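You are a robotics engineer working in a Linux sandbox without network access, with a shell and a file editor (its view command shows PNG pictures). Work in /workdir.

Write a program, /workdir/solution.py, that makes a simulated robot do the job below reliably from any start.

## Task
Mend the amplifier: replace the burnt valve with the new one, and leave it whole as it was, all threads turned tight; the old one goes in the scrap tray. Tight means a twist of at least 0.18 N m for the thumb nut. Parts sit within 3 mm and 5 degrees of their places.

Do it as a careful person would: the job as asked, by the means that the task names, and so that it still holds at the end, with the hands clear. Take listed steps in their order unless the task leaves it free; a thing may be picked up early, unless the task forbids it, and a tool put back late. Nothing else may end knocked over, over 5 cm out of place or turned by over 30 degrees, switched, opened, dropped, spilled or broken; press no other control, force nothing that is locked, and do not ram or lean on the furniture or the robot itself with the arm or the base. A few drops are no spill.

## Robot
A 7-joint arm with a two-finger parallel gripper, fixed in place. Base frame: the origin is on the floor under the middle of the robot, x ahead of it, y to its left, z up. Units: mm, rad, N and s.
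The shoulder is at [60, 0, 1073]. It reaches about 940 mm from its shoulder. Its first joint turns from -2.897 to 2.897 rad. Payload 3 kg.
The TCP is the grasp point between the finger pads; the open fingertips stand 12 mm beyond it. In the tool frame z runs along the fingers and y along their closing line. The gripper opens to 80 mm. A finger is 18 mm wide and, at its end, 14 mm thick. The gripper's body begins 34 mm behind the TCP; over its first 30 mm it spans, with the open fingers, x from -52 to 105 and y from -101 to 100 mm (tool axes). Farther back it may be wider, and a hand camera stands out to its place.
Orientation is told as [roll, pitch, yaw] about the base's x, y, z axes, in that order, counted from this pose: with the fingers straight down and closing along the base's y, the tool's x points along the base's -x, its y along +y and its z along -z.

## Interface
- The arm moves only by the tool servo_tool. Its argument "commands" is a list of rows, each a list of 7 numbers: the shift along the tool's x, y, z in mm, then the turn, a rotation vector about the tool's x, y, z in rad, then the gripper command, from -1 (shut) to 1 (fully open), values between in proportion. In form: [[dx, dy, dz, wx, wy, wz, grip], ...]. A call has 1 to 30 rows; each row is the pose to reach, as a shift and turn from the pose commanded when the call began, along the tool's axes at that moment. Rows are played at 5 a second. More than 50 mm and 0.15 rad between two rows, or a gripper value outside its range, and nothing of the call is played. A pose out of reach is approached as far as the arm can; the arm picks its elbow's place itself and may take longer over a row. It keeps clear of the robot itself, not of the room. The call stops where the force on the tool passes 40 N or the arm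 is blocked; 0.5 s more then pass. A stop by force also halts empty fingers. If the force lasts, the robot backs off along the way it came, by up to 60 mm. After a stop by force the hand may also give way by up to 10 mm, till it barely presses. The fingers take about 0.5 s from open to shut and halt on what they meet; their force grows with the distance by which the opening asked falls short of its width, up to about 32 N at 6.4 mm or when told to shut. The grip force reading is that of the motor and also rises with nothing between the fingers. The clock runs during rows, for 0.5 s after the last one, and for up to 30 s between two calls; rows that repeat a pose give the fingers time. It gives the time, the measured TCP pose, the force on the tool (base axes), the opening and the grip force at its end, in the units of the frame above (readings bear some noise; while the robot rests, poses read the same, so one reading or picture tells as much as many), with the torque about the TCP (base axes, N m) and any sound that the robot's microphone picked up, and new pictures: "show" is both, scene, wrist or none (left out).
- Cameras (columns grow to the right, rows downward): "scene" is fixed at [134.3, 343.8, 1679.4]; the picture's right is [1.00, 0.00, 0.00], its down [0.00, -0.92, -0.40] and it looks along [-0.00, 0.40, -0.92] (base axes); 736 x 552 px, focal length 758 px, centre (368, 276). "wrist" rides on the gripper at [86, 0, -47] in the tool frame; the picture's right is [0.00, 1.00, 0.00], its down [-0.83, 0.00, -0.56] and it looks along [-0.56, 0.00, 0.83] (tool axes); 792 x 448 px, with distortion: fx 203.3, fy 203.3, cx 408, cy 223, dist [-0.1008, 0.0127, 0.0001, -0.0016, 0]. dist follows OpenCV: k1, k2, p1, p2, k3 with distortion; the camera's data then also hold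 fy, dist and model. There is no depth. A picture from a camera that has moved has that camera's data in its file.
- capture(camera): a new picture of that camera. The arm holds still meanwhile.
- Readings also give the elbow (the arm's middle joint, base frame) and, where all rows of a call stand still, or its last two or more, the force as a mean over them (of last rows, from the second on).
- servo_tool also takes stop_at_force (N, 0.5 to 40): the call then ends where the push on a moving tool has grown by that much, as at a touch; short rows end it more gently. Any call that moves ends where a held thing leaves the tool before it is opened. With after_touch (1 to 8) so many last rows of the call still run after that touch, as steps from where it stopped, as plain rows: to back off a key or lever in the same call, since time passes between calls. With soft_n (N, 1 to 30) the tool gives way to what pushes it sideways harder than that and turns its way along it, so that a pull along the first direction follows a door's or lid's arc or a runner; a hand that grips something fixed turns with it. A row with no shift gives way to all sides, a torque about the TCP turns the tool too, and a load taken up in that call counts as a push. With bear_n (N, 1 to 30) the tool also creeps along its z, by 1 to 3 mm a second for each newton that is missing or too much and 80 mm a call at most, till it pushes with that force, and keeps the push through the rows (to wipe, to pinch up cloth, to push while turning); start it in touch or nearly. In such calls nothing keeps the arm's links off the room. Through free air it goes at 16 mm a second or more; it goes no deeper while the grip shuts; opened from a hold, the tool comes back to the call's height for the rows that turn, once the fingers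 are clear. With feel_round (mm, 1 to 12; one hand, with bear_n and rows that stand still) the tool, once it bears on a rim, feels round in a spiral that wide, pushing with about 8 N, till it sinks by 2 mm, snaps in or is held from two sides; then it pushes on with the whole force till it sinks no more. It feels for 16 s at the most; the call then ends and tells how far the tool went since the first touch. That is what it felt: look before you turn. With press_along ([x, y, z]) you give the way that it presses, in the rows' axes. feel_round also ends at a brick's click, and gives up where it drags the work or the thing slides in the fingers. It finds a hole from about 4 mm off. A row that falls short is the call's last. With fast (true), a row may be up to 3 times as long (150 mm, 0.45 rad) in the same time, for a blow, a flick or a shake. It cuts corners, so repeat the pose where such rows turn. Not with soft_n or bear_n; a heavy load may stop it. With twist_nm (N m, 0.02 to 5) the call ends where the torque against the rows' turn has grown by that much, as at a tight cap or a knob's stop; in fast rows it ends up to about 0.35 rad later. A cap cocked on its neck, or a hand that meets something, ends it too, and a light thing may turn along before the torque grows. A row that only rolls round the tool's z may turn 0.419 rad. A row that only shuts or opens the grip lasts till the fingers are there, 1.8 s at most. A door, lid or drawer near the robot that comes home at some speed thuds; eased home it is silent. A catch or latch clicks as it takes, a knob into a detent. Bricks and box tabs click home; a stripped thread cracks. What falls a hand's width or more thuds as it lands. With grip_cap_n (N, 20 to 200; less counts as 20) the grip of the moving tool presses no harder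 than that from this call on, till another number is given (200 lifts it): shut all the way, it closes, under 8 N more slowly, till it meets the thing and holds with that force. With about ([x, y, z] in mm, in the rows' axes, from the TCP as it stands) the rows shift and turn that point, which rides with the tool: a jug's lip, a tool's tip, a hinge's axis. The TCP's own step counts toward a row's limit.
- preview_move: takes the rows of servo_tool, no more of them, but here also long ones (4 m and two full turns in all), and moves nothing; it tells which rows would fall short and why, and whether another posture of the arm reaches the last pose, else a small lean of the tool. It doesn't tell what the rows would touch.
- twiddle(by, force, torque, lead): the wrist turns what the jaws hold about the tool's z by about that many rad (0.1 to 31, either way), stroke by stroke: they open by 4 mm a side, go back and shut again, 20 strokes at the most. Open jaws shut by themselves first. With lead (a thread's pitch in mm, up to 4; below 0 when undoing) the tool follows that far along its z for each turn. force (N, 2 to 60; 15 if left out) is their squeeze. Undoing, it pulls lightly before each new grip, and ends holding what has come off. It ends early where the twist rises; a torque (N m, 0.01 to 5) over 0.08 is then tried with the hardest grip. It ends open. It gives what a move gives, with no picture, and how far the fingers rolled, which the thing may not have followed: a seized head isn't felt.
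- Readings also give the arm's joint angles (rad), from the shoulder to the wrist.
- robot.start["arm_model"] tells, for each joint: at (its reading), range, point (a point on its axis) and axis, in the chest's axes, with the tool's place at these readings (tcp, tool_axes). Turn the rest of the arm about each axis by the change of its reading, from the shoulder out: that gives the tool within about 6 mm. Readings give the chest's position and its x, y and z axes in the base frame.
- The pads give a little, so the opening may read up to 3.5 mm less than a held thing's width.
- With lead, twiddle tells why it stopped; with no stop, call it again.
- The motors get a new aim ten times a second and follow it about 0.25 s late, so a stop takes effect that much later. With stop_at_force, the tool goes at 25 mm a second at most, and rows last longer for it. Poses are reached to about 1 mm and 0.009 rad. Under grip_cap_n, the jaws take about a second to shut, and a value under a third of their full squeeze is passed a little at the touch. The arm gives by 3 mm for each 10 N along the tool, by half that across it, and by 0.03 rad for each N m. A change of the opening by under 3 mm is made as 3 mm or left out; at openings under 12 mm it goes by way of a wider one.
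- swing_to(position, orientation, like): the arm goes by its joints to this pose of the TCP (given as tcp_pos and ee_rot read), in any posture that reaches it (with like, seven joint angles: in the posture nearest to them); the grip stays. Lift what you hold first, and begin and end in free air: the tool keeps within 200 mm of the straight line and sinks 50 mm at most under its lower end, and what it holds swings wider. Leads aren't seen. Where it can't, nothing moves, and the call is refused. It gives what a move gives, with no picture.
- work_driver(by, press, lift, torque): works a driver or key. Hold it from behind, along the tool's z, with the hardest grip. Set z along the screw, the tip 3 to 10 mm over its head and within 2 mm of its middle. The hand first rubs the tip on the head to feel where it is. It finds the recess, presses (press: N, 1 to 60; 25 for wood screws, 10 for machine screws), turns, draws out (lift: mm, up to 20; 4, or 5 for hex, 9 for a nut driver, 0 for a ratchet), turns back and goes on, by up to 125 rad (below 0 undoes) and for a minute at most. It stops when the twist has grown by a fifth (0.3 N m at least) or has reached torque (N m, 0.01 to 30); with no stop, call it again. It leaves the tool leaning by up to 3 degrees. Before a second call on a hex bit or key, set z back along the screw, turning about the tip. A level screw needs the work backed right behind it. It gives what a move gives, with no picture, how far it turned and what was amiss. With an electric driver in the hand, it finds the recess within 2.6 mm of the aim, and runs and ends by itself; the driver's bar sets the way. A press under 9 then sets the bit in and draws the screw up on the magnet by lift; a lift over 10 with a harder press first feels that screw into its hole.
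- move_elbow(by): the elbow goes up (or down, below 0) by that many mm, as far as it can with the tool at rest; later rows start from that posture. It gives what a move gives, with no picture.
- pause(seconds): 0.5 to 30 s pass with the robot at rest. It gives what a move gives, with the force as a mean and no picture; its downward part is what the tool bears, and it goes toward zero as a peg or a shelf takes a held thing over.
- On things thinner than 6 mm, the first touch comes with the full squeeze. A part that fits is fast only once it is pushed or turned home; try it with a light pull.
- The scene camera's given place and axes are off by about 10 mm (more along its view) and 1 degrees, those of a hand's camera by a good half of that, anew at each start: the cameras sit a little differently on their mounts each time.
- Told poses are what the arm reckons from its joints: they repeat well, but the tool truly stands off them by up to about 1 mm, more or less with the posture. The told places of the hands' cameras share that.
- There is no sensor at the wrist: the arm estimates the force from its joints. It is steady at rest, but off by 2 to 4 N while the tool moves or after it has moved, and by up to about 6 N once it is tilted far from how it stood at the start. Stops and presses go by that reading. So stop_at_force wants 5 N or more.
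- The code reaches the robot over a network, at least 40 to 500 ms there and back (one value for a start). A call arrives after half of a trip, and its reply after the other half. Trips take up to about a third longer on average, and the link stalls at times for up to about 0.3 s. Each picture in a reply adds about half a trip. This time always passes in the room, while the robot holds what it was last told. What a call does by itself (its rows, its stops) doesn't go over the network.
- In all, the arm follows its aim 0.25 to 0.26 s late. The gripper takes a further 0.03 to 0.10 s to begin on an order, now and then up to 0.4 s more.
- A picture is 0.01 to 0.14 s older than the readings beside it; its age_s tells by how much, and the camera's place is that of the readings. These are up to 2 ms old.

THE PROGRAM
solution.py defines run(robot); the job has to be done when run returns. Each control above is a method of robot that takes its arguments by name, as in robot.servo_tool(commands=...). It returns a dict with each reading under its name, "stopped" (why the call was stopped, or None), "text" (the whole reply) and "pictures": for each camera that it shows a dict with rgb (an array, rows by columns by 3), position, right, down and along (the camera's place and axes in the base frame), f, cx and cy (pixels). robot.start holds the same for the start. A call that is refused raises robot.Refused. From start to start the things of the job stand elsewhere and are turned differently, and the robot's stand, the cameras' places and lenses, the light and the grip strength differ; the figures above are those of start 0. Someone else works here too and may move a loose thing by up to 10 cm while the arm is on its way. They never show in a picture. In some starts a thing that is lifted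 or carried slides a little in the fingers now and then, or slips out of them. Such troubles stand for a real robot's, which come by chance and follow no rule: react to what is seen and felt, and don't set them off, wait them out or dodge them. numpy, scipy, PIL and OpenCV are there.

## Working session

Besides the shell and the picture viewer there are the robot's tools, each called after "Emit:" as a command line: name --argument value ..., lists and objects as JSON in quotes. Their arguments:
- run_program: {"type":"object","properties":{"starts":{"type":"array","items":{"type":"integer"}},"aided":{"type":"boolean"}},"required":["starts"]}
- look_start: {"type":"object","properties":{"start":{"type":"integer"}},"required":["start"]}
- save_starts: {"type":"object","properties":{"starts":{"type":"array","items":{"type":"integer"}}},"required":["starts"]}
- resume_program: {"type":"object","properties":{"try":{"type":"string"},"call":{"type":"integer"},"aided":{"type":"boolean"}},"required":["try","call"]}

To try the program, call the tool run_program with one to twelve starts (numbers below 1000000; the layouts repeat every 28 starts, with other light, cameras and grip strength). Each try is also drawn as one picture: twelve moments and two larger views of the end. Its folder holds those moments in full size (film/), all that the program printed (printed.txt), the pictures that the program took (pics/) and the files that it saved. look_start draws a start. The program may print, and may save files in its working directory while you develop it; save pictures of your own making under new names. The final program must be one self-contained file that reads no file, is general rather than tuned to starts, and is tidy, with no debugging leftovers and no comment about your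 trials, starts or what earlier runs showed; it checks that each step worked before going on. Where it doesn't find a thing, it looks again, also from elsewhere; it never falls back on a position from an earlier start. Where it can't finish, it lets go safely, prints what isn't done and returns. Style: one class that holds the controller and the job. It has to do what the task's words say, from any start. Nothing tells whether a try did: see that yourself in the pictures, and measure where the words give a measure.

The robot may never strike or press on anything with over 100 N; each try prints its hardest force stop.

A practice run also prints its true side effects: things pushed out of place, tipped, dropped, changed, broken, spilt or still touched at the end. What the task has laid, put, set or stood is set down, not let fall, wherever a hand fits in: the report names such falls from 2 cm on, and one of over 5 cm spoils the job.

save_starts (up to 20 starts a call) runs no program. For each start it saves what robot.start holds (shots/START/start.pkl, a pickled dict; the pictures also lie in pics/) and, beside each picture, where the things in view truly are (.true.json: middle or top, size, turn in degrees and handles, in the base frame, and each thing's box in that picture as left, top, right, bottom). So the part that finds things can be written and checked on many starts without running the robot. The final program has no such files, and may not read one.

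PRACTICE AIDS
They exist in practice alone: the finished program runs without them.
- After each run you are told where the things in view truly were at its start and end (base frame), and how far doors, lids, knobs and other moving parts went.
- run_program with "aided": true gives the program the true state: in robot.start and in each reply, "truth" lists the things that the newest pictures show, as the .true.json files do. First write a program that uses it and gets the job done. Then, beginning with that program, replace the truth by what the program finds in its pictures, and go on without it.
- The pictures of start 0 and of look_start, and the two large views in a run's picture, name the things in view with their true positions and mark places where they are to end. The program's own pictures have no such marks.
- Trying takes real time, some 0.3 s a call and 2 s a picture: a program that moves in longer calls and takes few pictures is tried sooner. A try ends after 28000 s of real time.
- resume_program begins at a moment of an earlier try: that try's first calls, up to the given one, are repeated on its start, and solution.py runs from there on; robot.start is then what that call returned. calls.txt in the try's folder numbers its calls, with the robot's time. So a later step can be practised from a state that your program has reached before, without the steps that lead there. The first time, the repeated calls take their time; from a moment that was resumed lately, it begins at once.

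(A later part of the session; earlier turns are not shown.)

View /workdir/v/a.png

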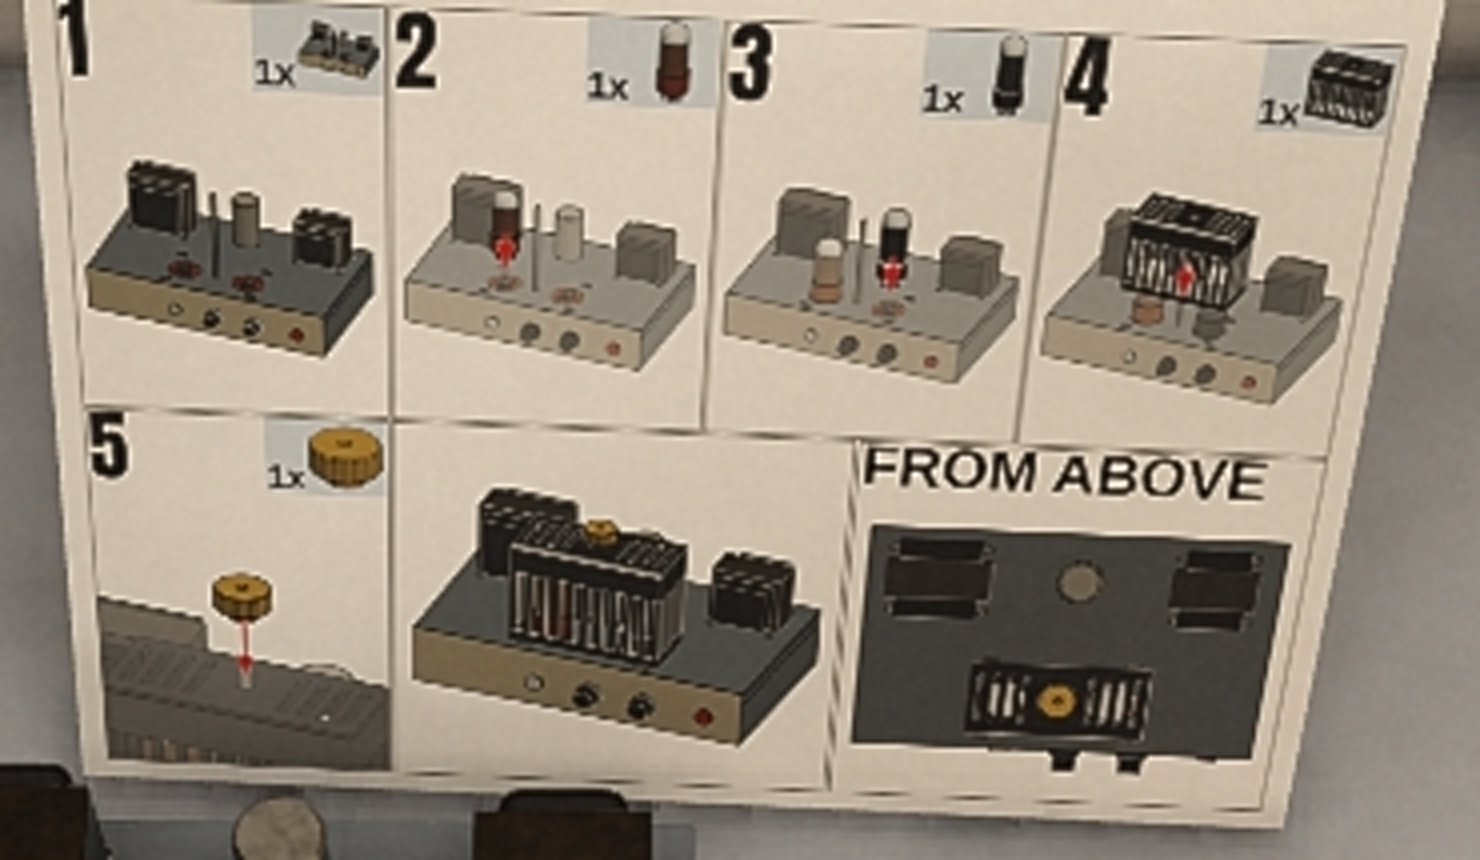

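View /workdir/v/b.png

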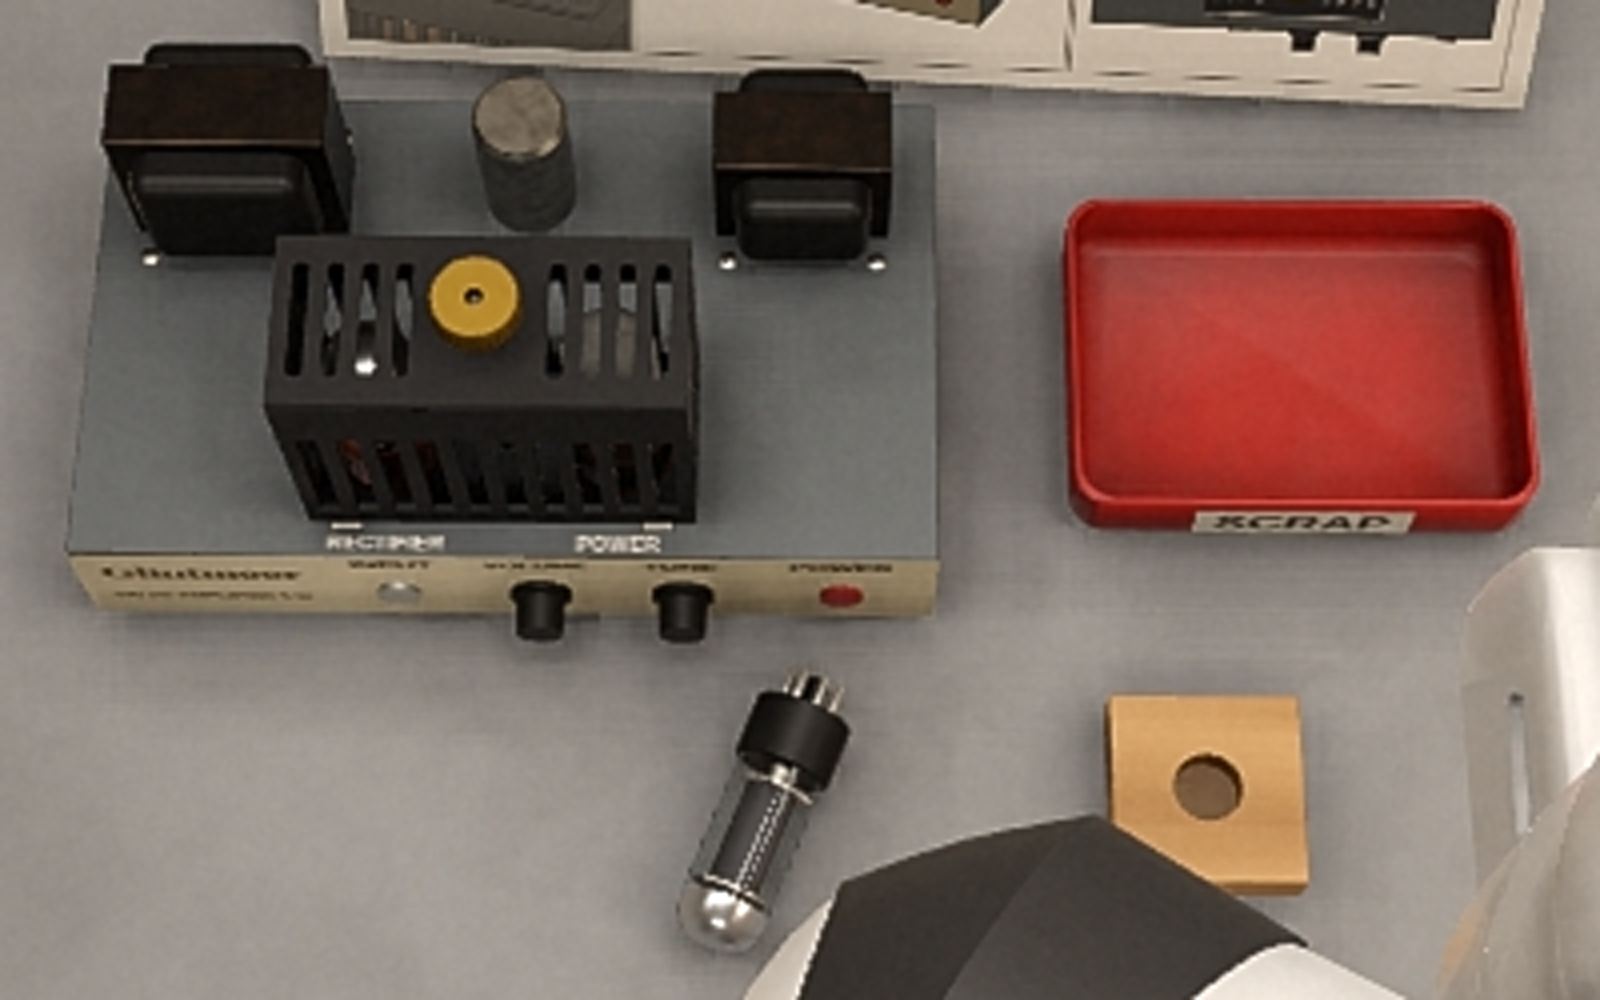

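View /workdir/v/m0.jpg

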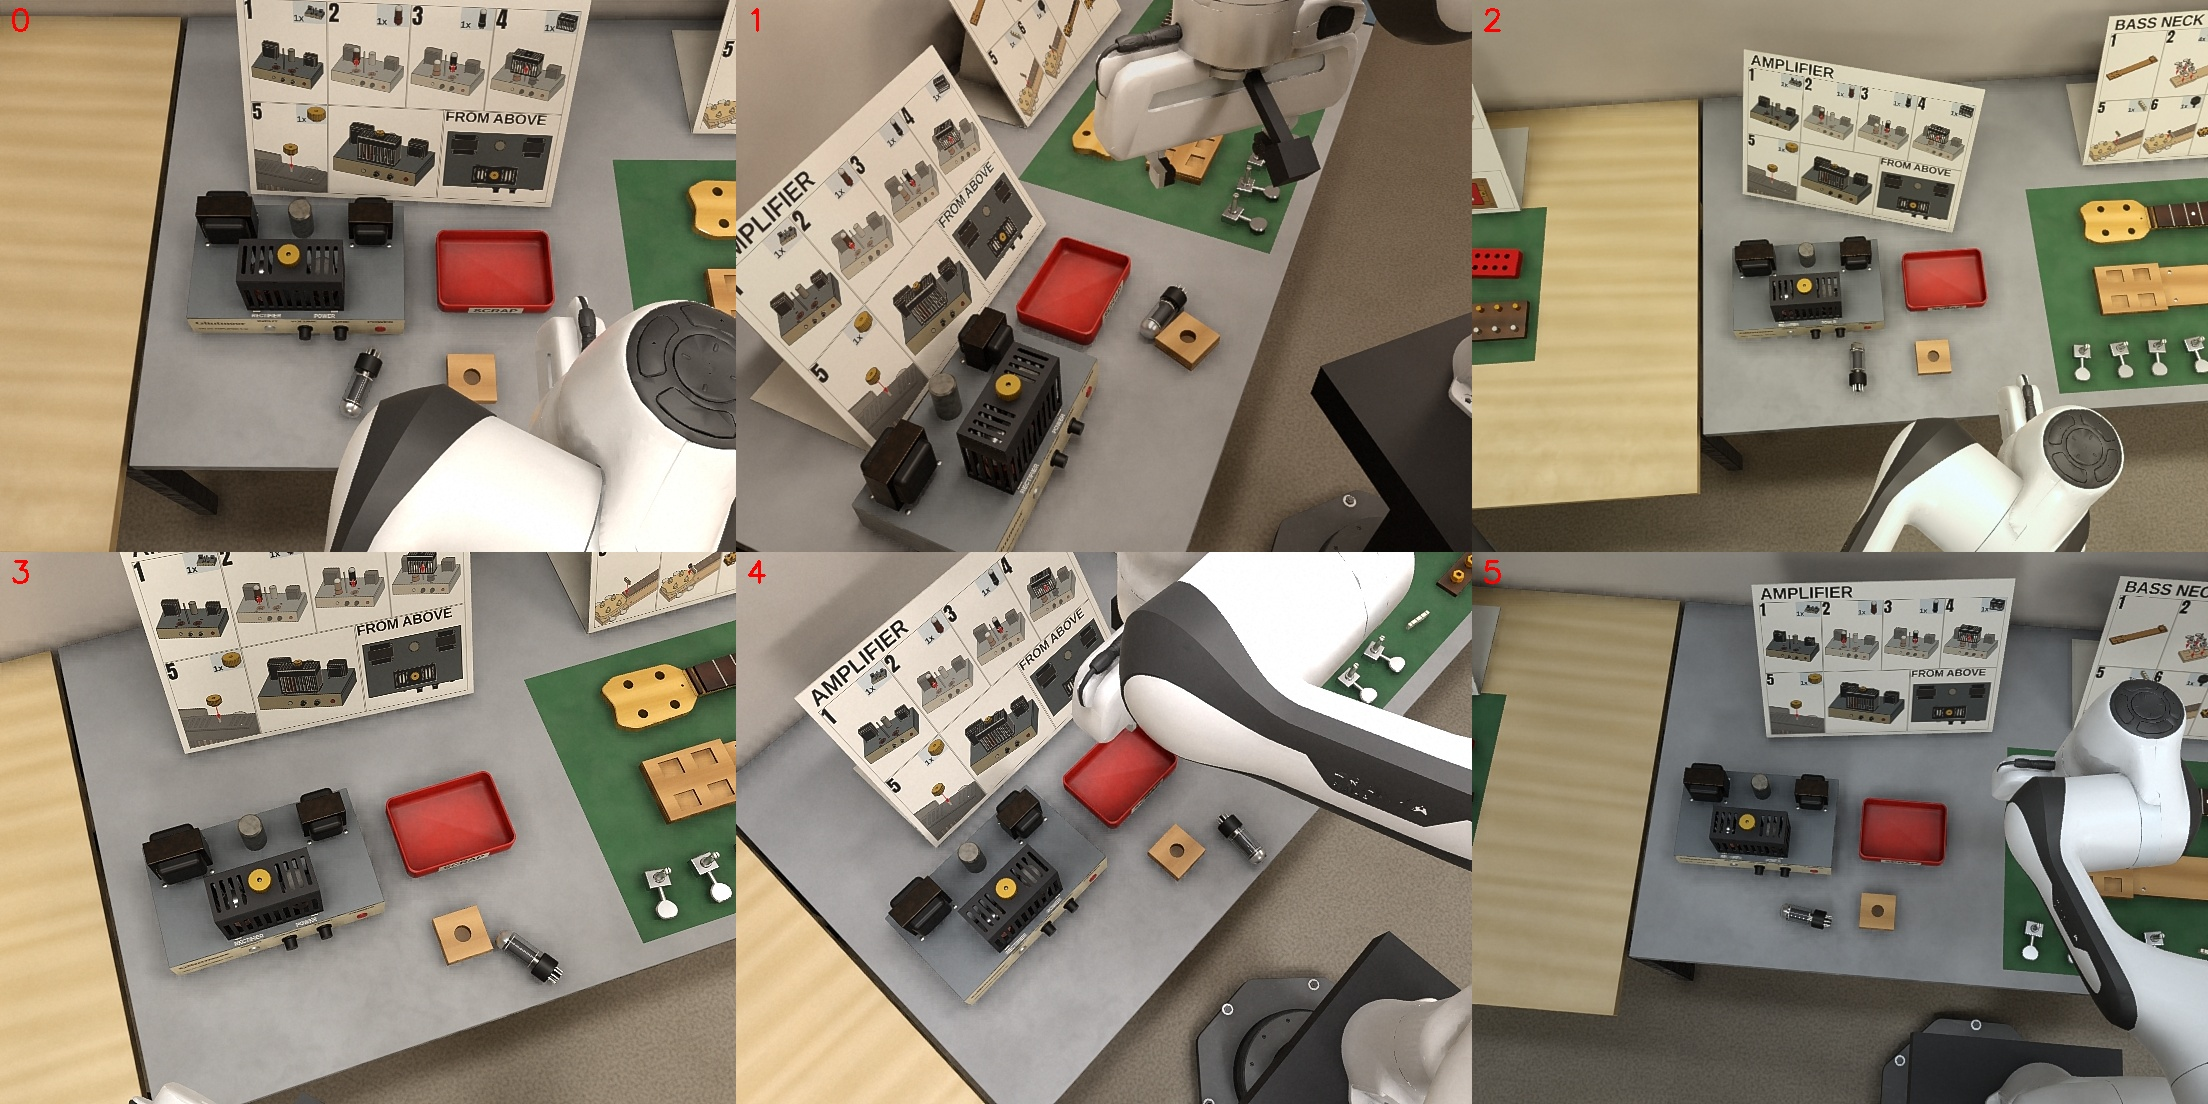

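View /workdir/v/m6.jpg

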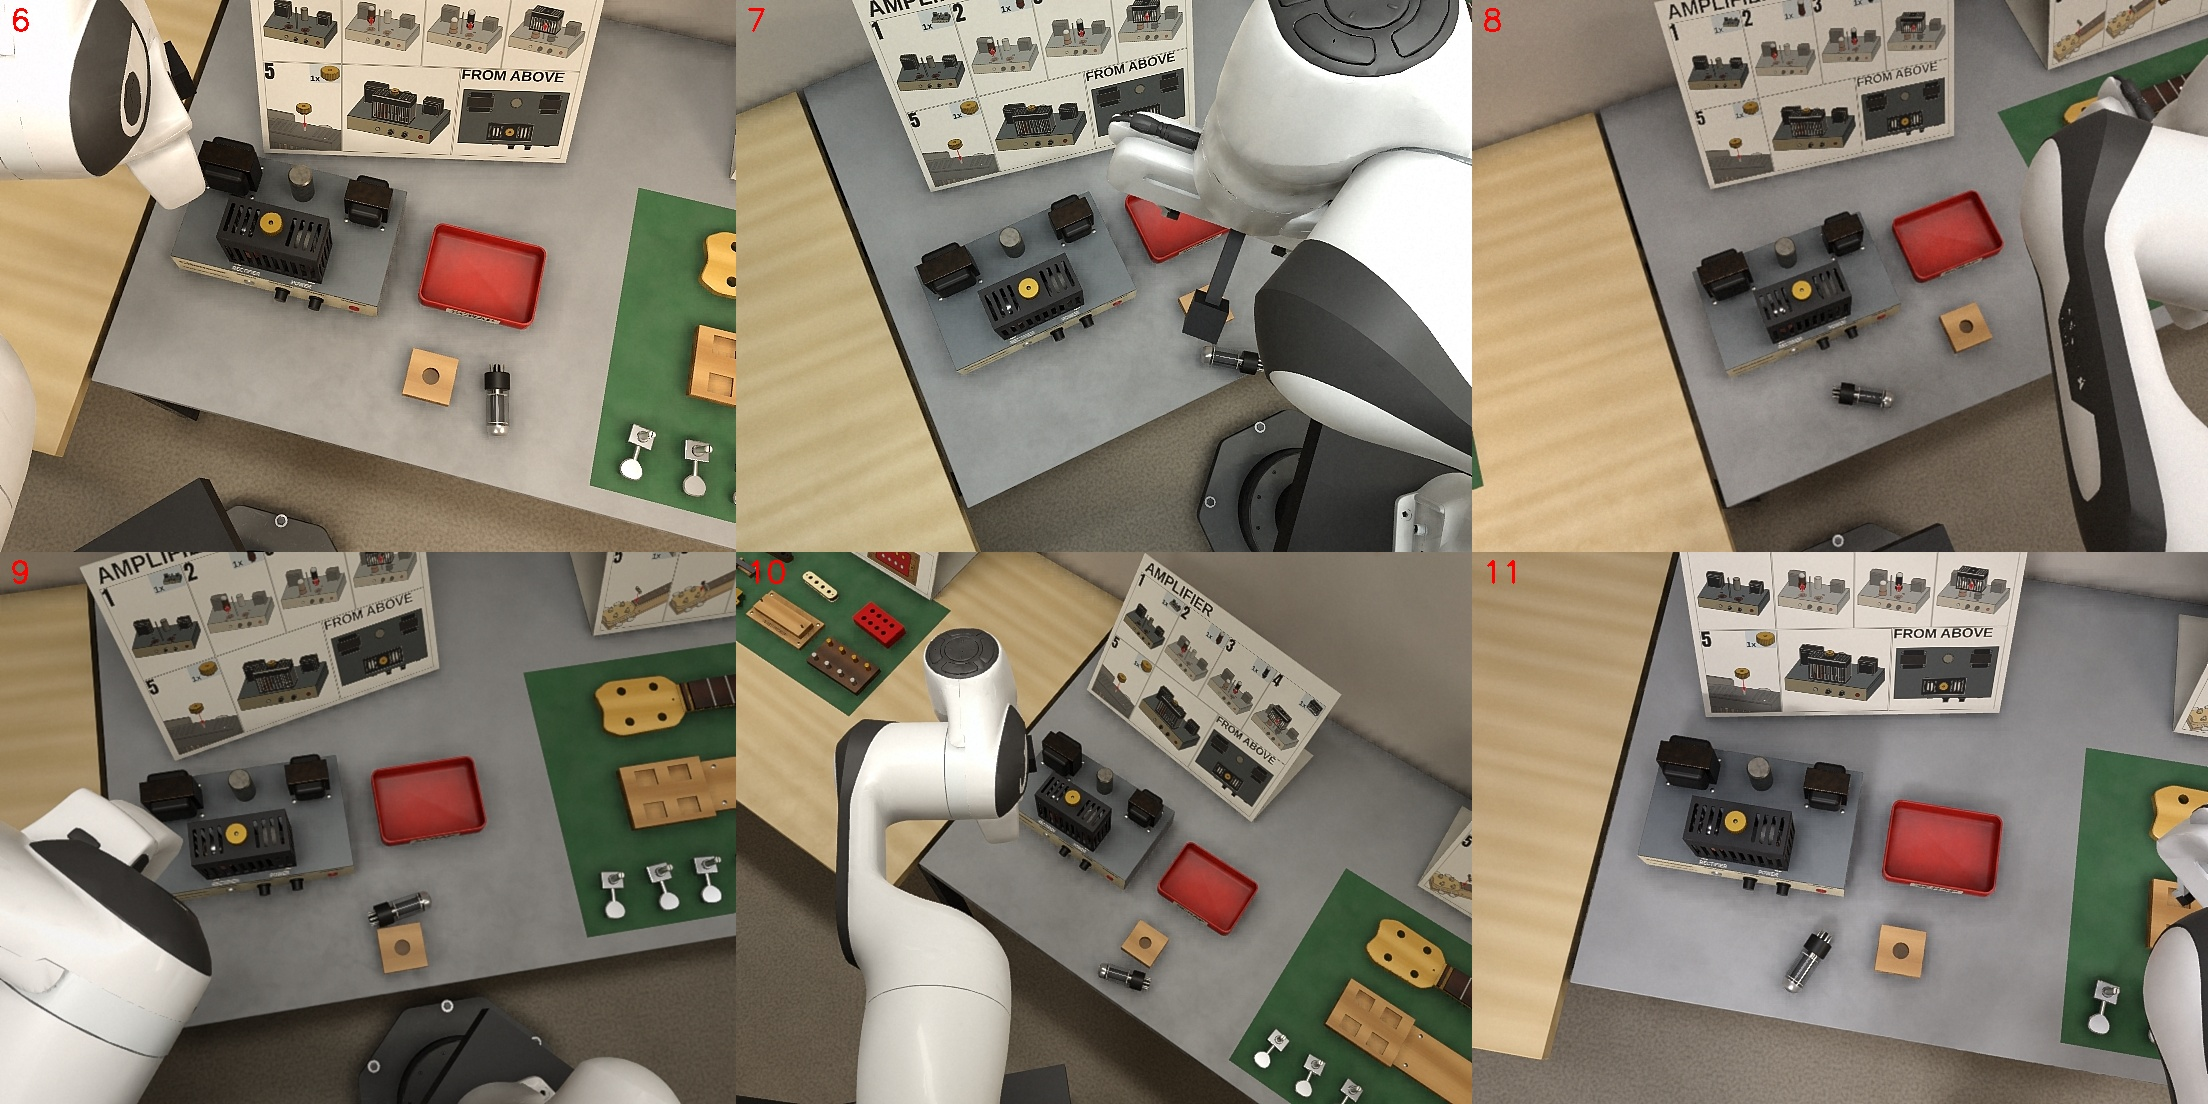

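View /workdir/v/m12.jpg

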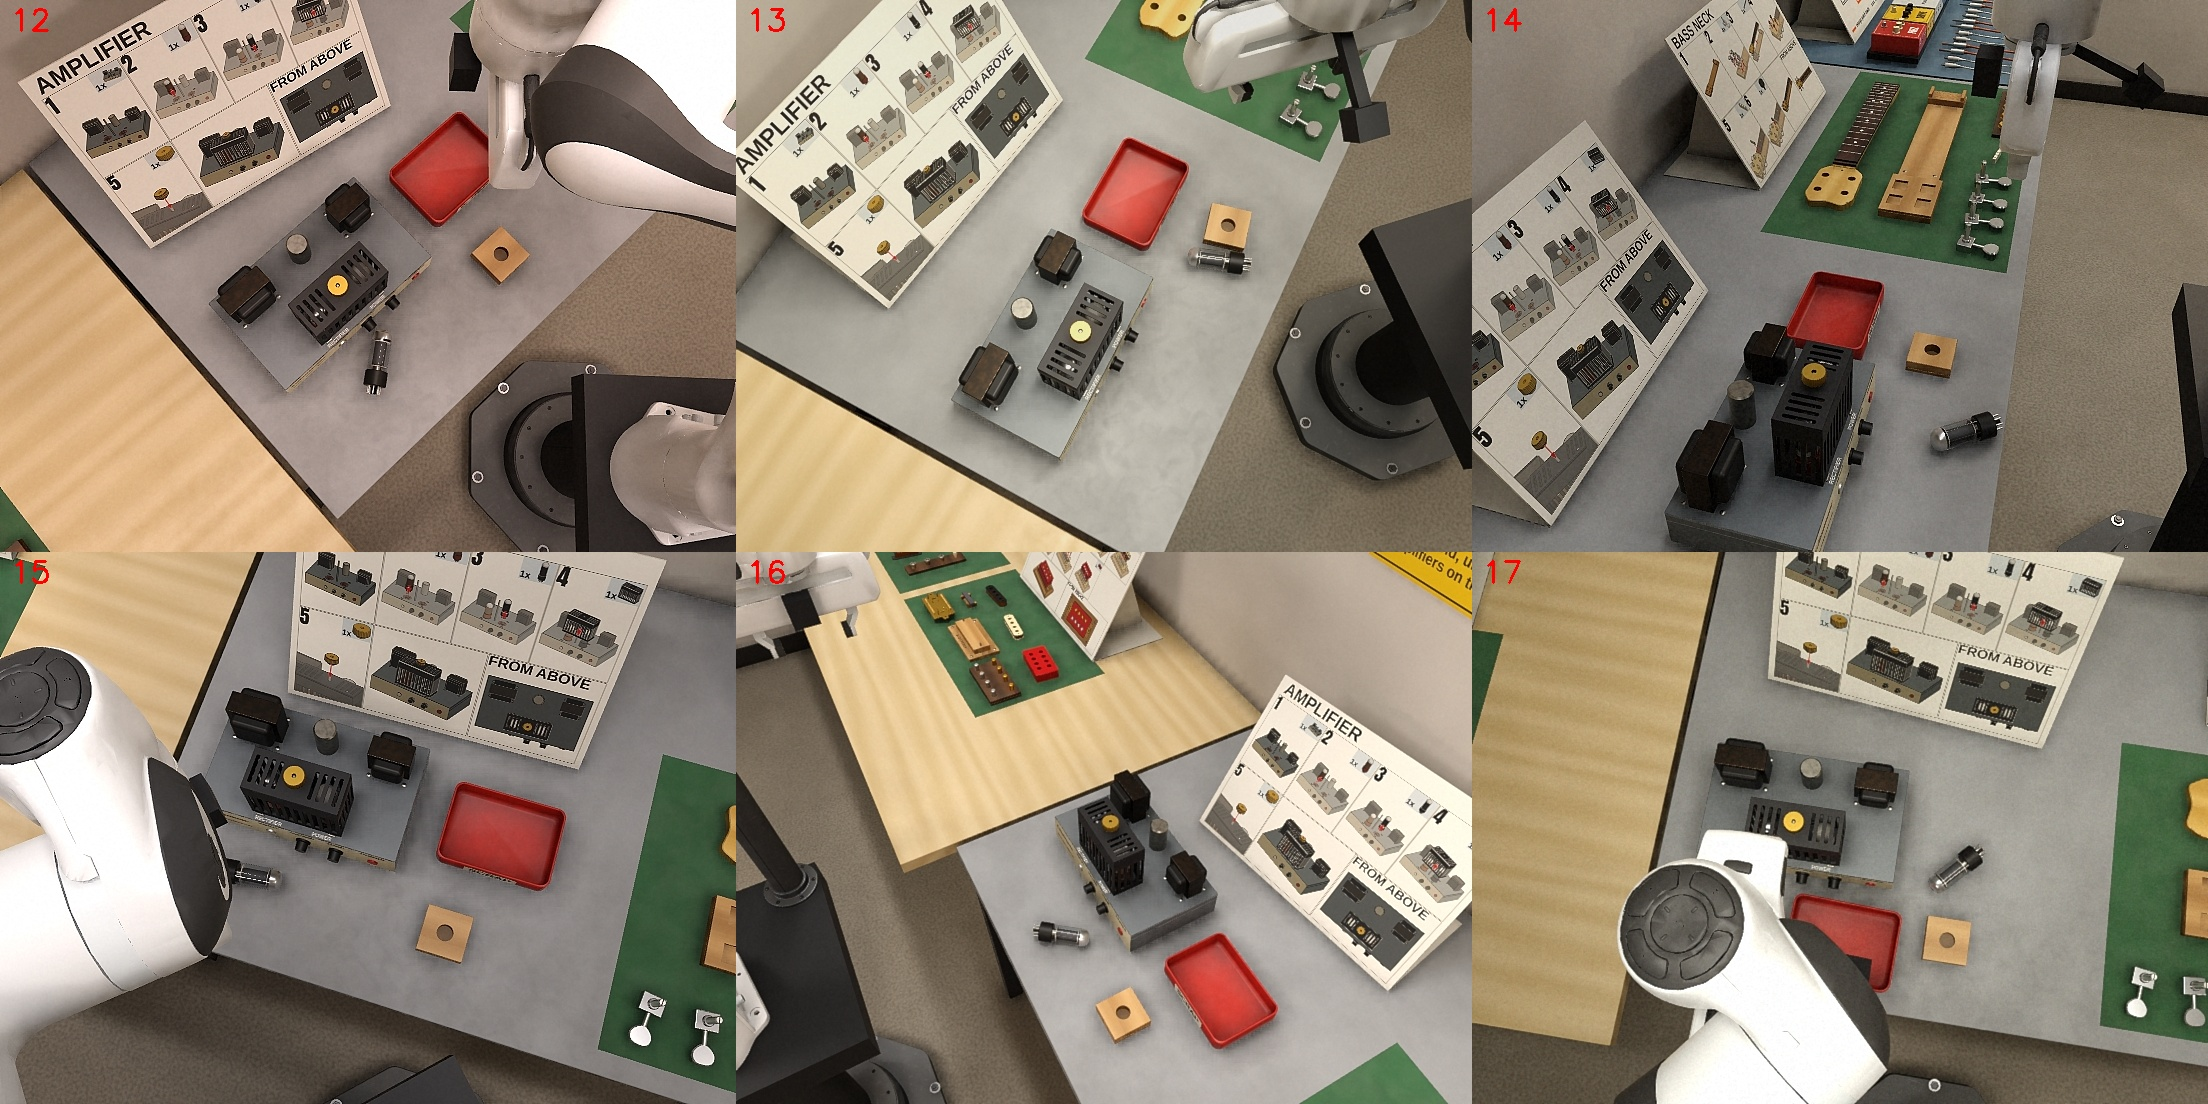

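View /workdir/v/m18.jpg

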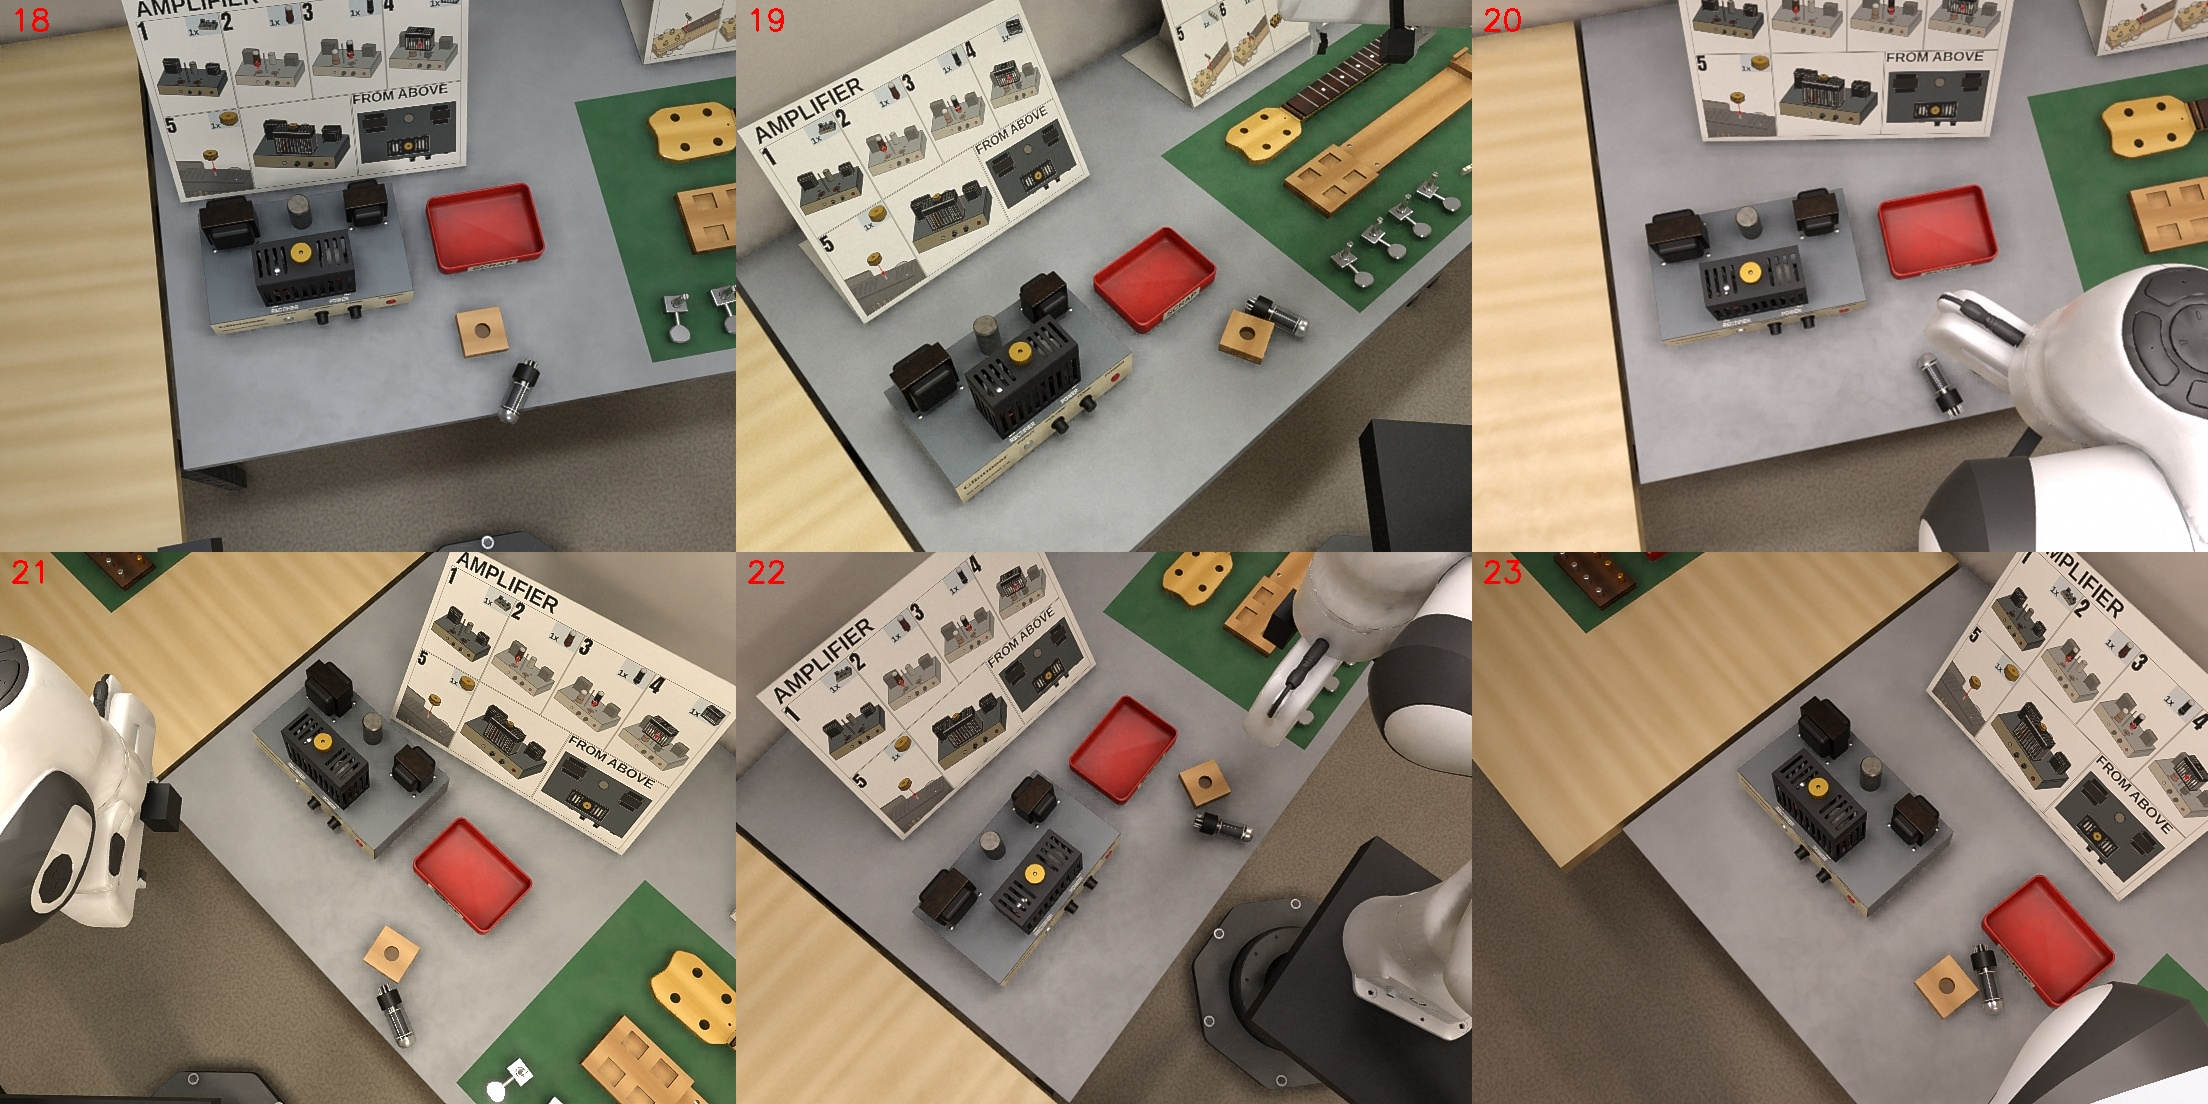

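View /workdir/v/m24.jpg

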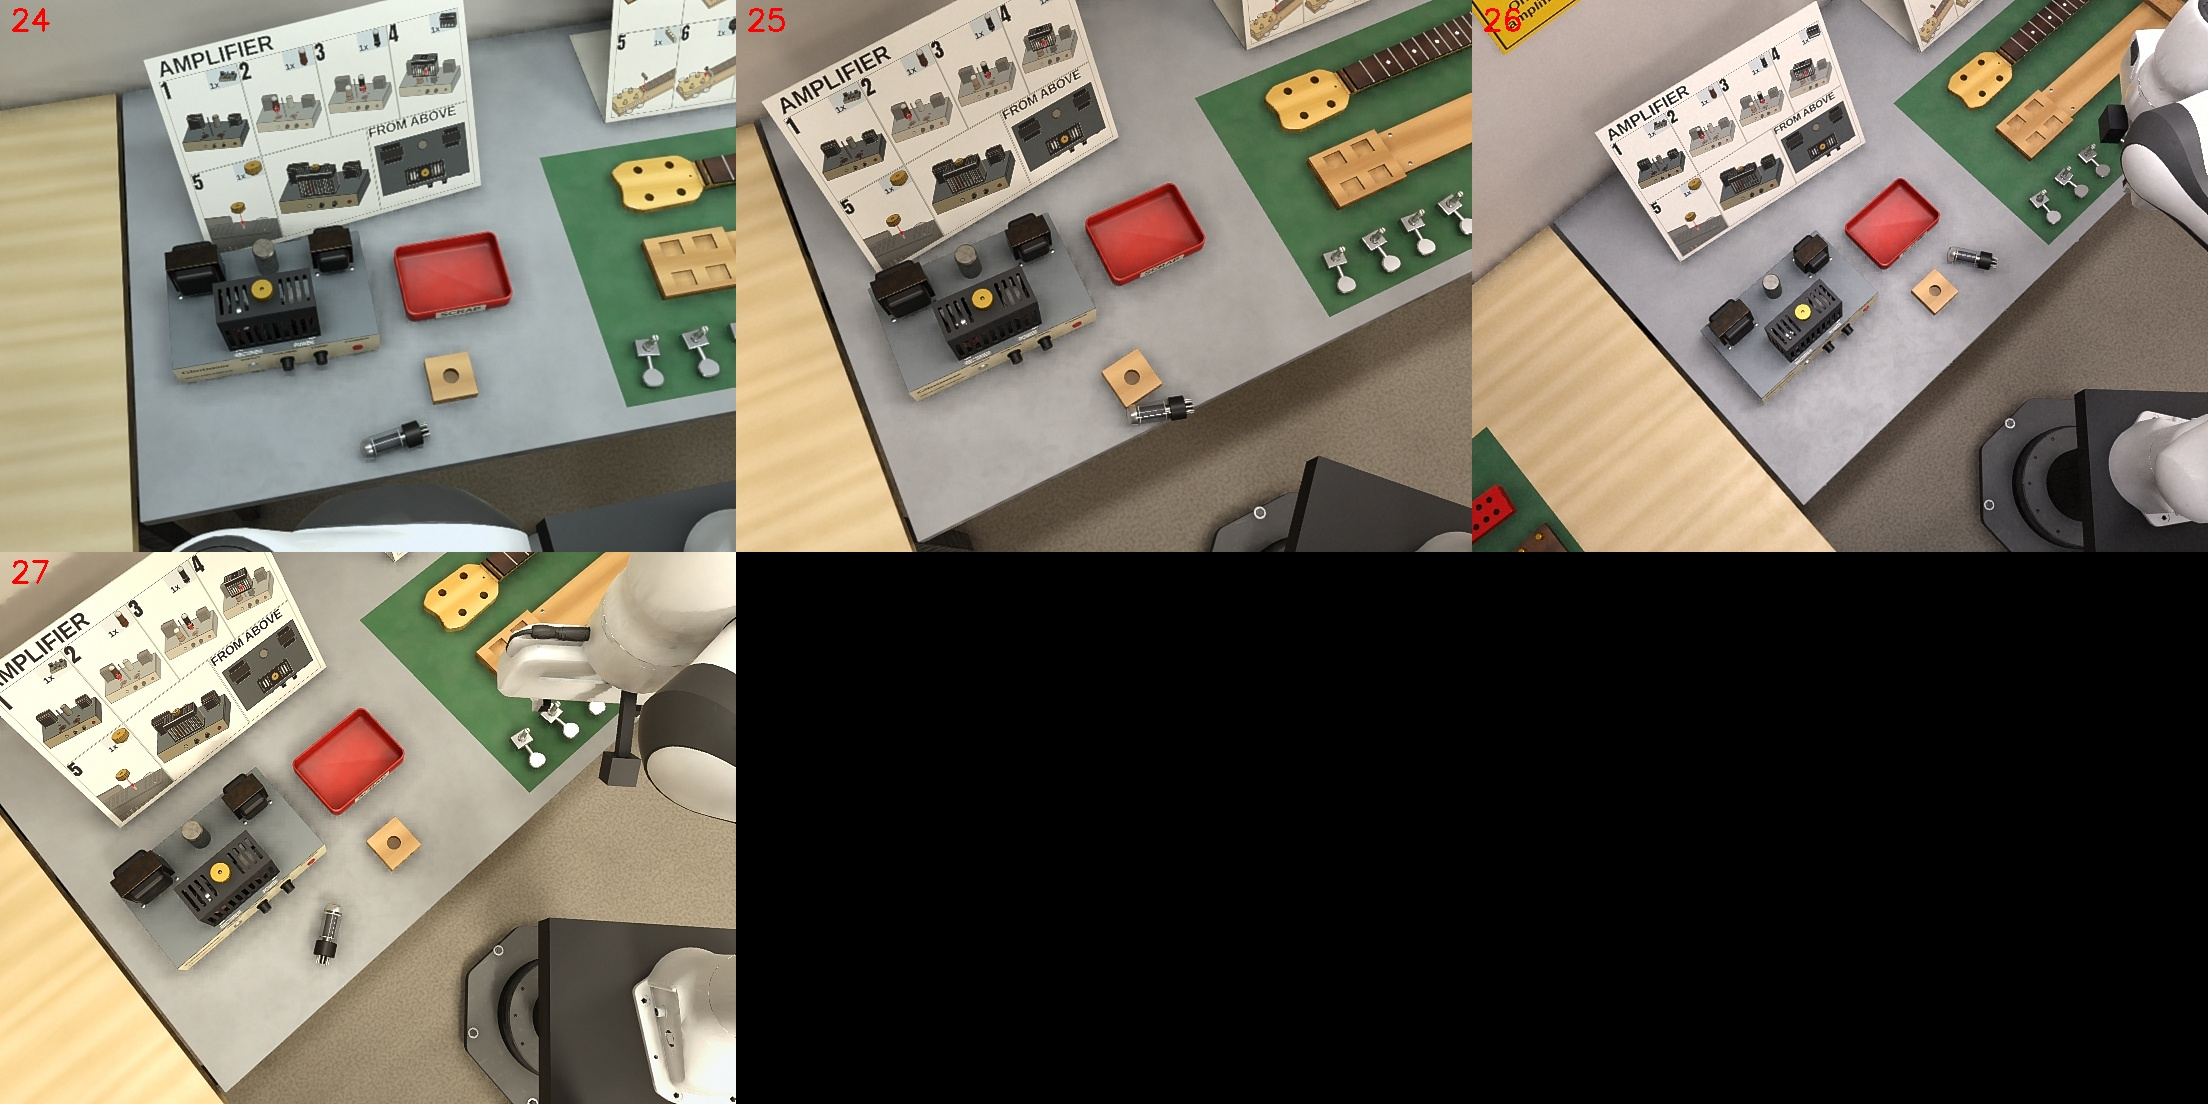

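```bash
mkdir -p /workdir/dev; cd /workdir; cat > dev/base.py <<'EOF'
import pickle, math
import numpy as np, cv2
from scipy.spatial.transform import Rotation as Rot
R0 = np.diag([-1., 1., -1.])
def rz(a): return Rot.from_rotvec([0, 0, a]).as_matrix()
def rv(v): return Rot.from_rotvec(v).as_matrix()
def down(yaw, tilt=0.): return rz(yaw) @ rv([0, tilt, 0]) @ R0
class B:
    def __init__(s, robot):
        s.robot = robot; s.r = robot.start; s.grip = 1. if s.r['grip_width'] > 70 else -1.; s.log = []
        s.truth = {}
        s.note(robot.start)
    def note(s, r):
        s.r = r
        for t in r.get('truth', []) or []: s.truth[t['name']] = t
        return r
    @property
    def p(s): return np.array(s.r['tcp_pos'], float)
    @property
    def R(s): return Rot.from_euler('xyz', s.r['ee_rot']).as_matrix() @ R0
    def say(s, tag=''): print('##', tag, s.r['text'].replace('\n', ' | ').split('| elbow')[0], '| stopped:', s.r['stopped'])
    def full(s, tag=''): print('##', tag, s.r['text'].replace('\n', ' | '))
    def go(s, p=None, R=None, step=45., hold=0, **kw):
        p = s.p if p is None else np.array(p, float); R = s.R if R is None else R
        d = s.R.T @ (p - s.p); w = Rot.from_matrix(s.R.T @ R).as_rotvec()
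        n = max(1, math.ceil(max(np.linalg.norm(d) / step, np.linalg.norm(w) / .14)))
        if n > 30 - hold:
            s.go(s.p + (p - s.p) / 2, s.R @ rv(w / 2), step); return s.go(p, R, step, hold, **kw)
        rows = [[*(d * k / n), *(w * k / n), s.grip] for k in range(1, n + 1)]
        rows += [rows[-1]] * hold
        return s.note(s.robot.servo_tool(commands=[[float(v) for v in r] for r in rows], **kw))
    def rel(s, d, w=(0, 0, 0), n=1, **kw):
        rows = [[*(np.array(d) * k / n), *(np.array(w) * k / n), s.grip] for k in range(1, n + 1)]
        return s.note(s.robot.servo_tool(commands=[[float(v) for v in r] for r in rows], **kw))
    def jaws(s, width, **kw):
        s.grip = float(np.clip(width / 40 - 1, -1, 1))
        return s.note(s.robot.servo_tool(commands=[[0, 0, 0, 0, 0, 0, s.grip]] * 2, **kw))
    def snap(s, tag, cam='wrist'):
        r = s.note(s.robot.capture(camera=cam))
        s.log.append((tag, cam, r)); pickle.dump(s.log, open('log.pkl', 'wb'))
        return r
EOF
cat > dev/e1.py <<'EOF'
def run(robot):
    b = B(robot); print(robot.start.keys()); print(robot.start['truth'])
    nut = np.array(b.truth['thumb nut']['centre']); v = np.array(b.truth['new valve']['centre'])
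    R = down(np.pi/2)
    b.go(nut + [0, -60, 180], R); b.say(); b.snap('a'); b.full()
    b.go(nut + [0, 0, 40], R); b.say(); b.snap('b'); b.snap('b', 'scene')
    b.go(nut + [0, 0, 40], down(0)); b.say(); b.snap('c'); b.snap('c', 'scene')
    b.go(v + [0, 0, 200], down(np.radians(63)));  b.say()
    b.go(v + [0, 0, 40]); b.say(); b.snap('d')
    b.go(v + [0, 0, 200]); 
    b.go(v + [0, 0, 200], down(np.radians(-30)));
    b.go(v + [0, 0, 200], down(np.radians(-117))); b.say()
    b.go(v + [0, 0, 180]); b.say(); b.snap('e')
EOF
cat dev/base.py dev/e1.py > solution.py
```

```text
(no output)
```

Emit:
run_program --starts '[0]' --aided true

```text
start 0: the program crashed; ended at 4 s after 2 calls; force stops 0; side effects: none; picture: runs/003_start0/film.png
truly, at the start (base frame, mm): valve cage middle [40.0, 706.0, 844.0], turned 0.0 degrees; rectifier middle [4.0, 706.0, 828.0], turned 0.0 degrees; new valve middle [122.0, 600.0, 755.0], turned -27.0 degrees; thumb nut middle [40.0, 706.0, 898.0], turned 0.0 degrees; burnt valve middle [76.0, 706.0, 833.0], turned 0.0 degrees; scrap top [295.0, 753.0, 744.0], turned 0.0 degrees; valve holder middle [260.0, 608.0, 749.0], turned 0.0 degrees; machine head middle [527.0, 579.0, 764.0], turned -8.0 degrees
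truly, at the end (base frame, mm): valve cage middle [40.0, 706.0, 844.0], turned 0.0 degrees; rectifier middle [4.0, 706.0, 828.0], turned 0.0 degrees; new valve middle [122.0, 600.0, 755.0], turned -27.0 degrees; thumb nut middle [40.0, 706.0, 898.0], turned 0.0 degrees; burnt valve middle [76.0, 706.0, 833.0], turned 0.0 degrees; scrap top [295.0, 753.0, 744.0], turned 0.0 degrees; amplifier chassis middle [40.0, 740.0, 821.0], turned 0.0 degrees; valve holder middle [260.0, 608.0, 749.0], turned 0.0 degrees; leaflet middle [177.0, 962.0, 873.0], turned -2.0 degrees; scrap tray middle [295.0, 753.0, 755.0], turned 0.0 degrees
dict_keys(['stopped', 'text', 'time', 'tcp_pos', 'ee_rot', 'force', 'moment', 'grip_width', 'grasp_force', 'joint angles', 'elbow', 'chest position', 'chest axes', 'truth', 'pictures', 'arm_model'])
[{'name': 'valve cage', 'centre': [40.0, 706.0, 844.0], 'size': [120.0, 54.0, 92.0], 'yaw': 0.0, 'tilt': 0, 'foot_top_z': [798.0, 890.0]}, {'name': 'rectifier', 'centre': [4.0, 706.0, 828.0], 'size': [32.0, 32.0, 81.0], 'yaw': 0.0, 'tilt': 0, 'foot_top_z': [787.0, 868.0]}, {'name': 'new valve', 'centre': [122.0, 600.0, 755.0], 'size': [32.0, 32.0, 91.0], 'yaw': -27.0, 'tilt': 92, 'foot_top_z': [733.0, 778.0]}, {'name': 'thumb nut', 'centre': [40.0, 706.0, 898.0], 'size': [25.0, 25.0, 16.0], 'yaw': 0.0, 'tilt': 0, 'foot_top_z': [890.0, 906.0]}, {'name': 'burnt valve', 'centre': [76.0, 706.0, 833.0], 'size': [32.0, 32.0, 91.0], 'yaw': 0.0, 'tilt': 0, 'foot_top_z': [787.0, 878.0]}, {'name': 'scrap', 'top': [295.0, 753.0, 744.0], 'size': [144.0, 104.0], 'yaw': 0.0}, {'name': 'valve holder', 'centre': [260.0, 608.0, 749.0], 'size': [60.0, 60.0, 18.0], 'yaw': 0.0, 'tilt': 0, 'foot_top_z': [740.0, 758.0]}, {'name': 'machine head', 'centre': [527.0, 579.0, 764.0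], 'size': [30.0, 66.0, 48.0], 'yaw': -8.0, 'tilt': 0, 'foot_top_z': [740.0, 788.0]}]
##  time: 3.2 | tcp_pos: [40.2, 645.8, 1077.6] | ee_rot: [-0.002, 0.002, 1.572] | force: [0.3, 0.0, 0.2] | moment: [0.2, -0.16, -0.03] | grip_width: 80.1 | grasp_force: 0.1 | joint angles: [1.344, 0.309, 0.295, 1.653, -0.096, 1.196, 0.089]  | stopped: None
##  taken
Traceback (most recent call last):
  File "solution.py", line 47, in run
    b.go(nut + [0, 0, 40], R); b.say(); b.snap('b'); b.snap('b', 'scene')
    ~~~~^^^^^^^^^^^^^^^^^^^^^
  File "solution.py", line 25, in go
    d = s.R.T @ (p - s.p); w = Rot.from_matrix(s.R.T @ R).as_rotvec()
        ^^^
  File "solution.py", line 20, in R
    def R(s): return Rot.from_euler('xyz', s.r['ee_rot']).as_matrix() @ R0
                                           ~~~^^^^^^^^^^
KeyError: 'ee_rot'
```

```bash
cd /workdir; python3 - <<'EOF'
s=open('dev/base.py').read()
s=s.replace("""        s.r = r
        for t""","""        if 'tcp_pos' in r: s.r = r
        for t""")
s=s.replace("s.log.append((tag, cam, r));","s.log.append((tag, cam, r['pictures'][cam], {k: v for k, v in s.r.items() if k != 'pictures'}, r.get('truth')));")
open('dev/base.py','w').write(s)
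EOF
cat dev/base.py dev/e1.py > solution.py; sed -i "s/print(robot.start.keys()); print(robot.start\['truth'\])/pass/" solution.py
```

```text
(no output)
```

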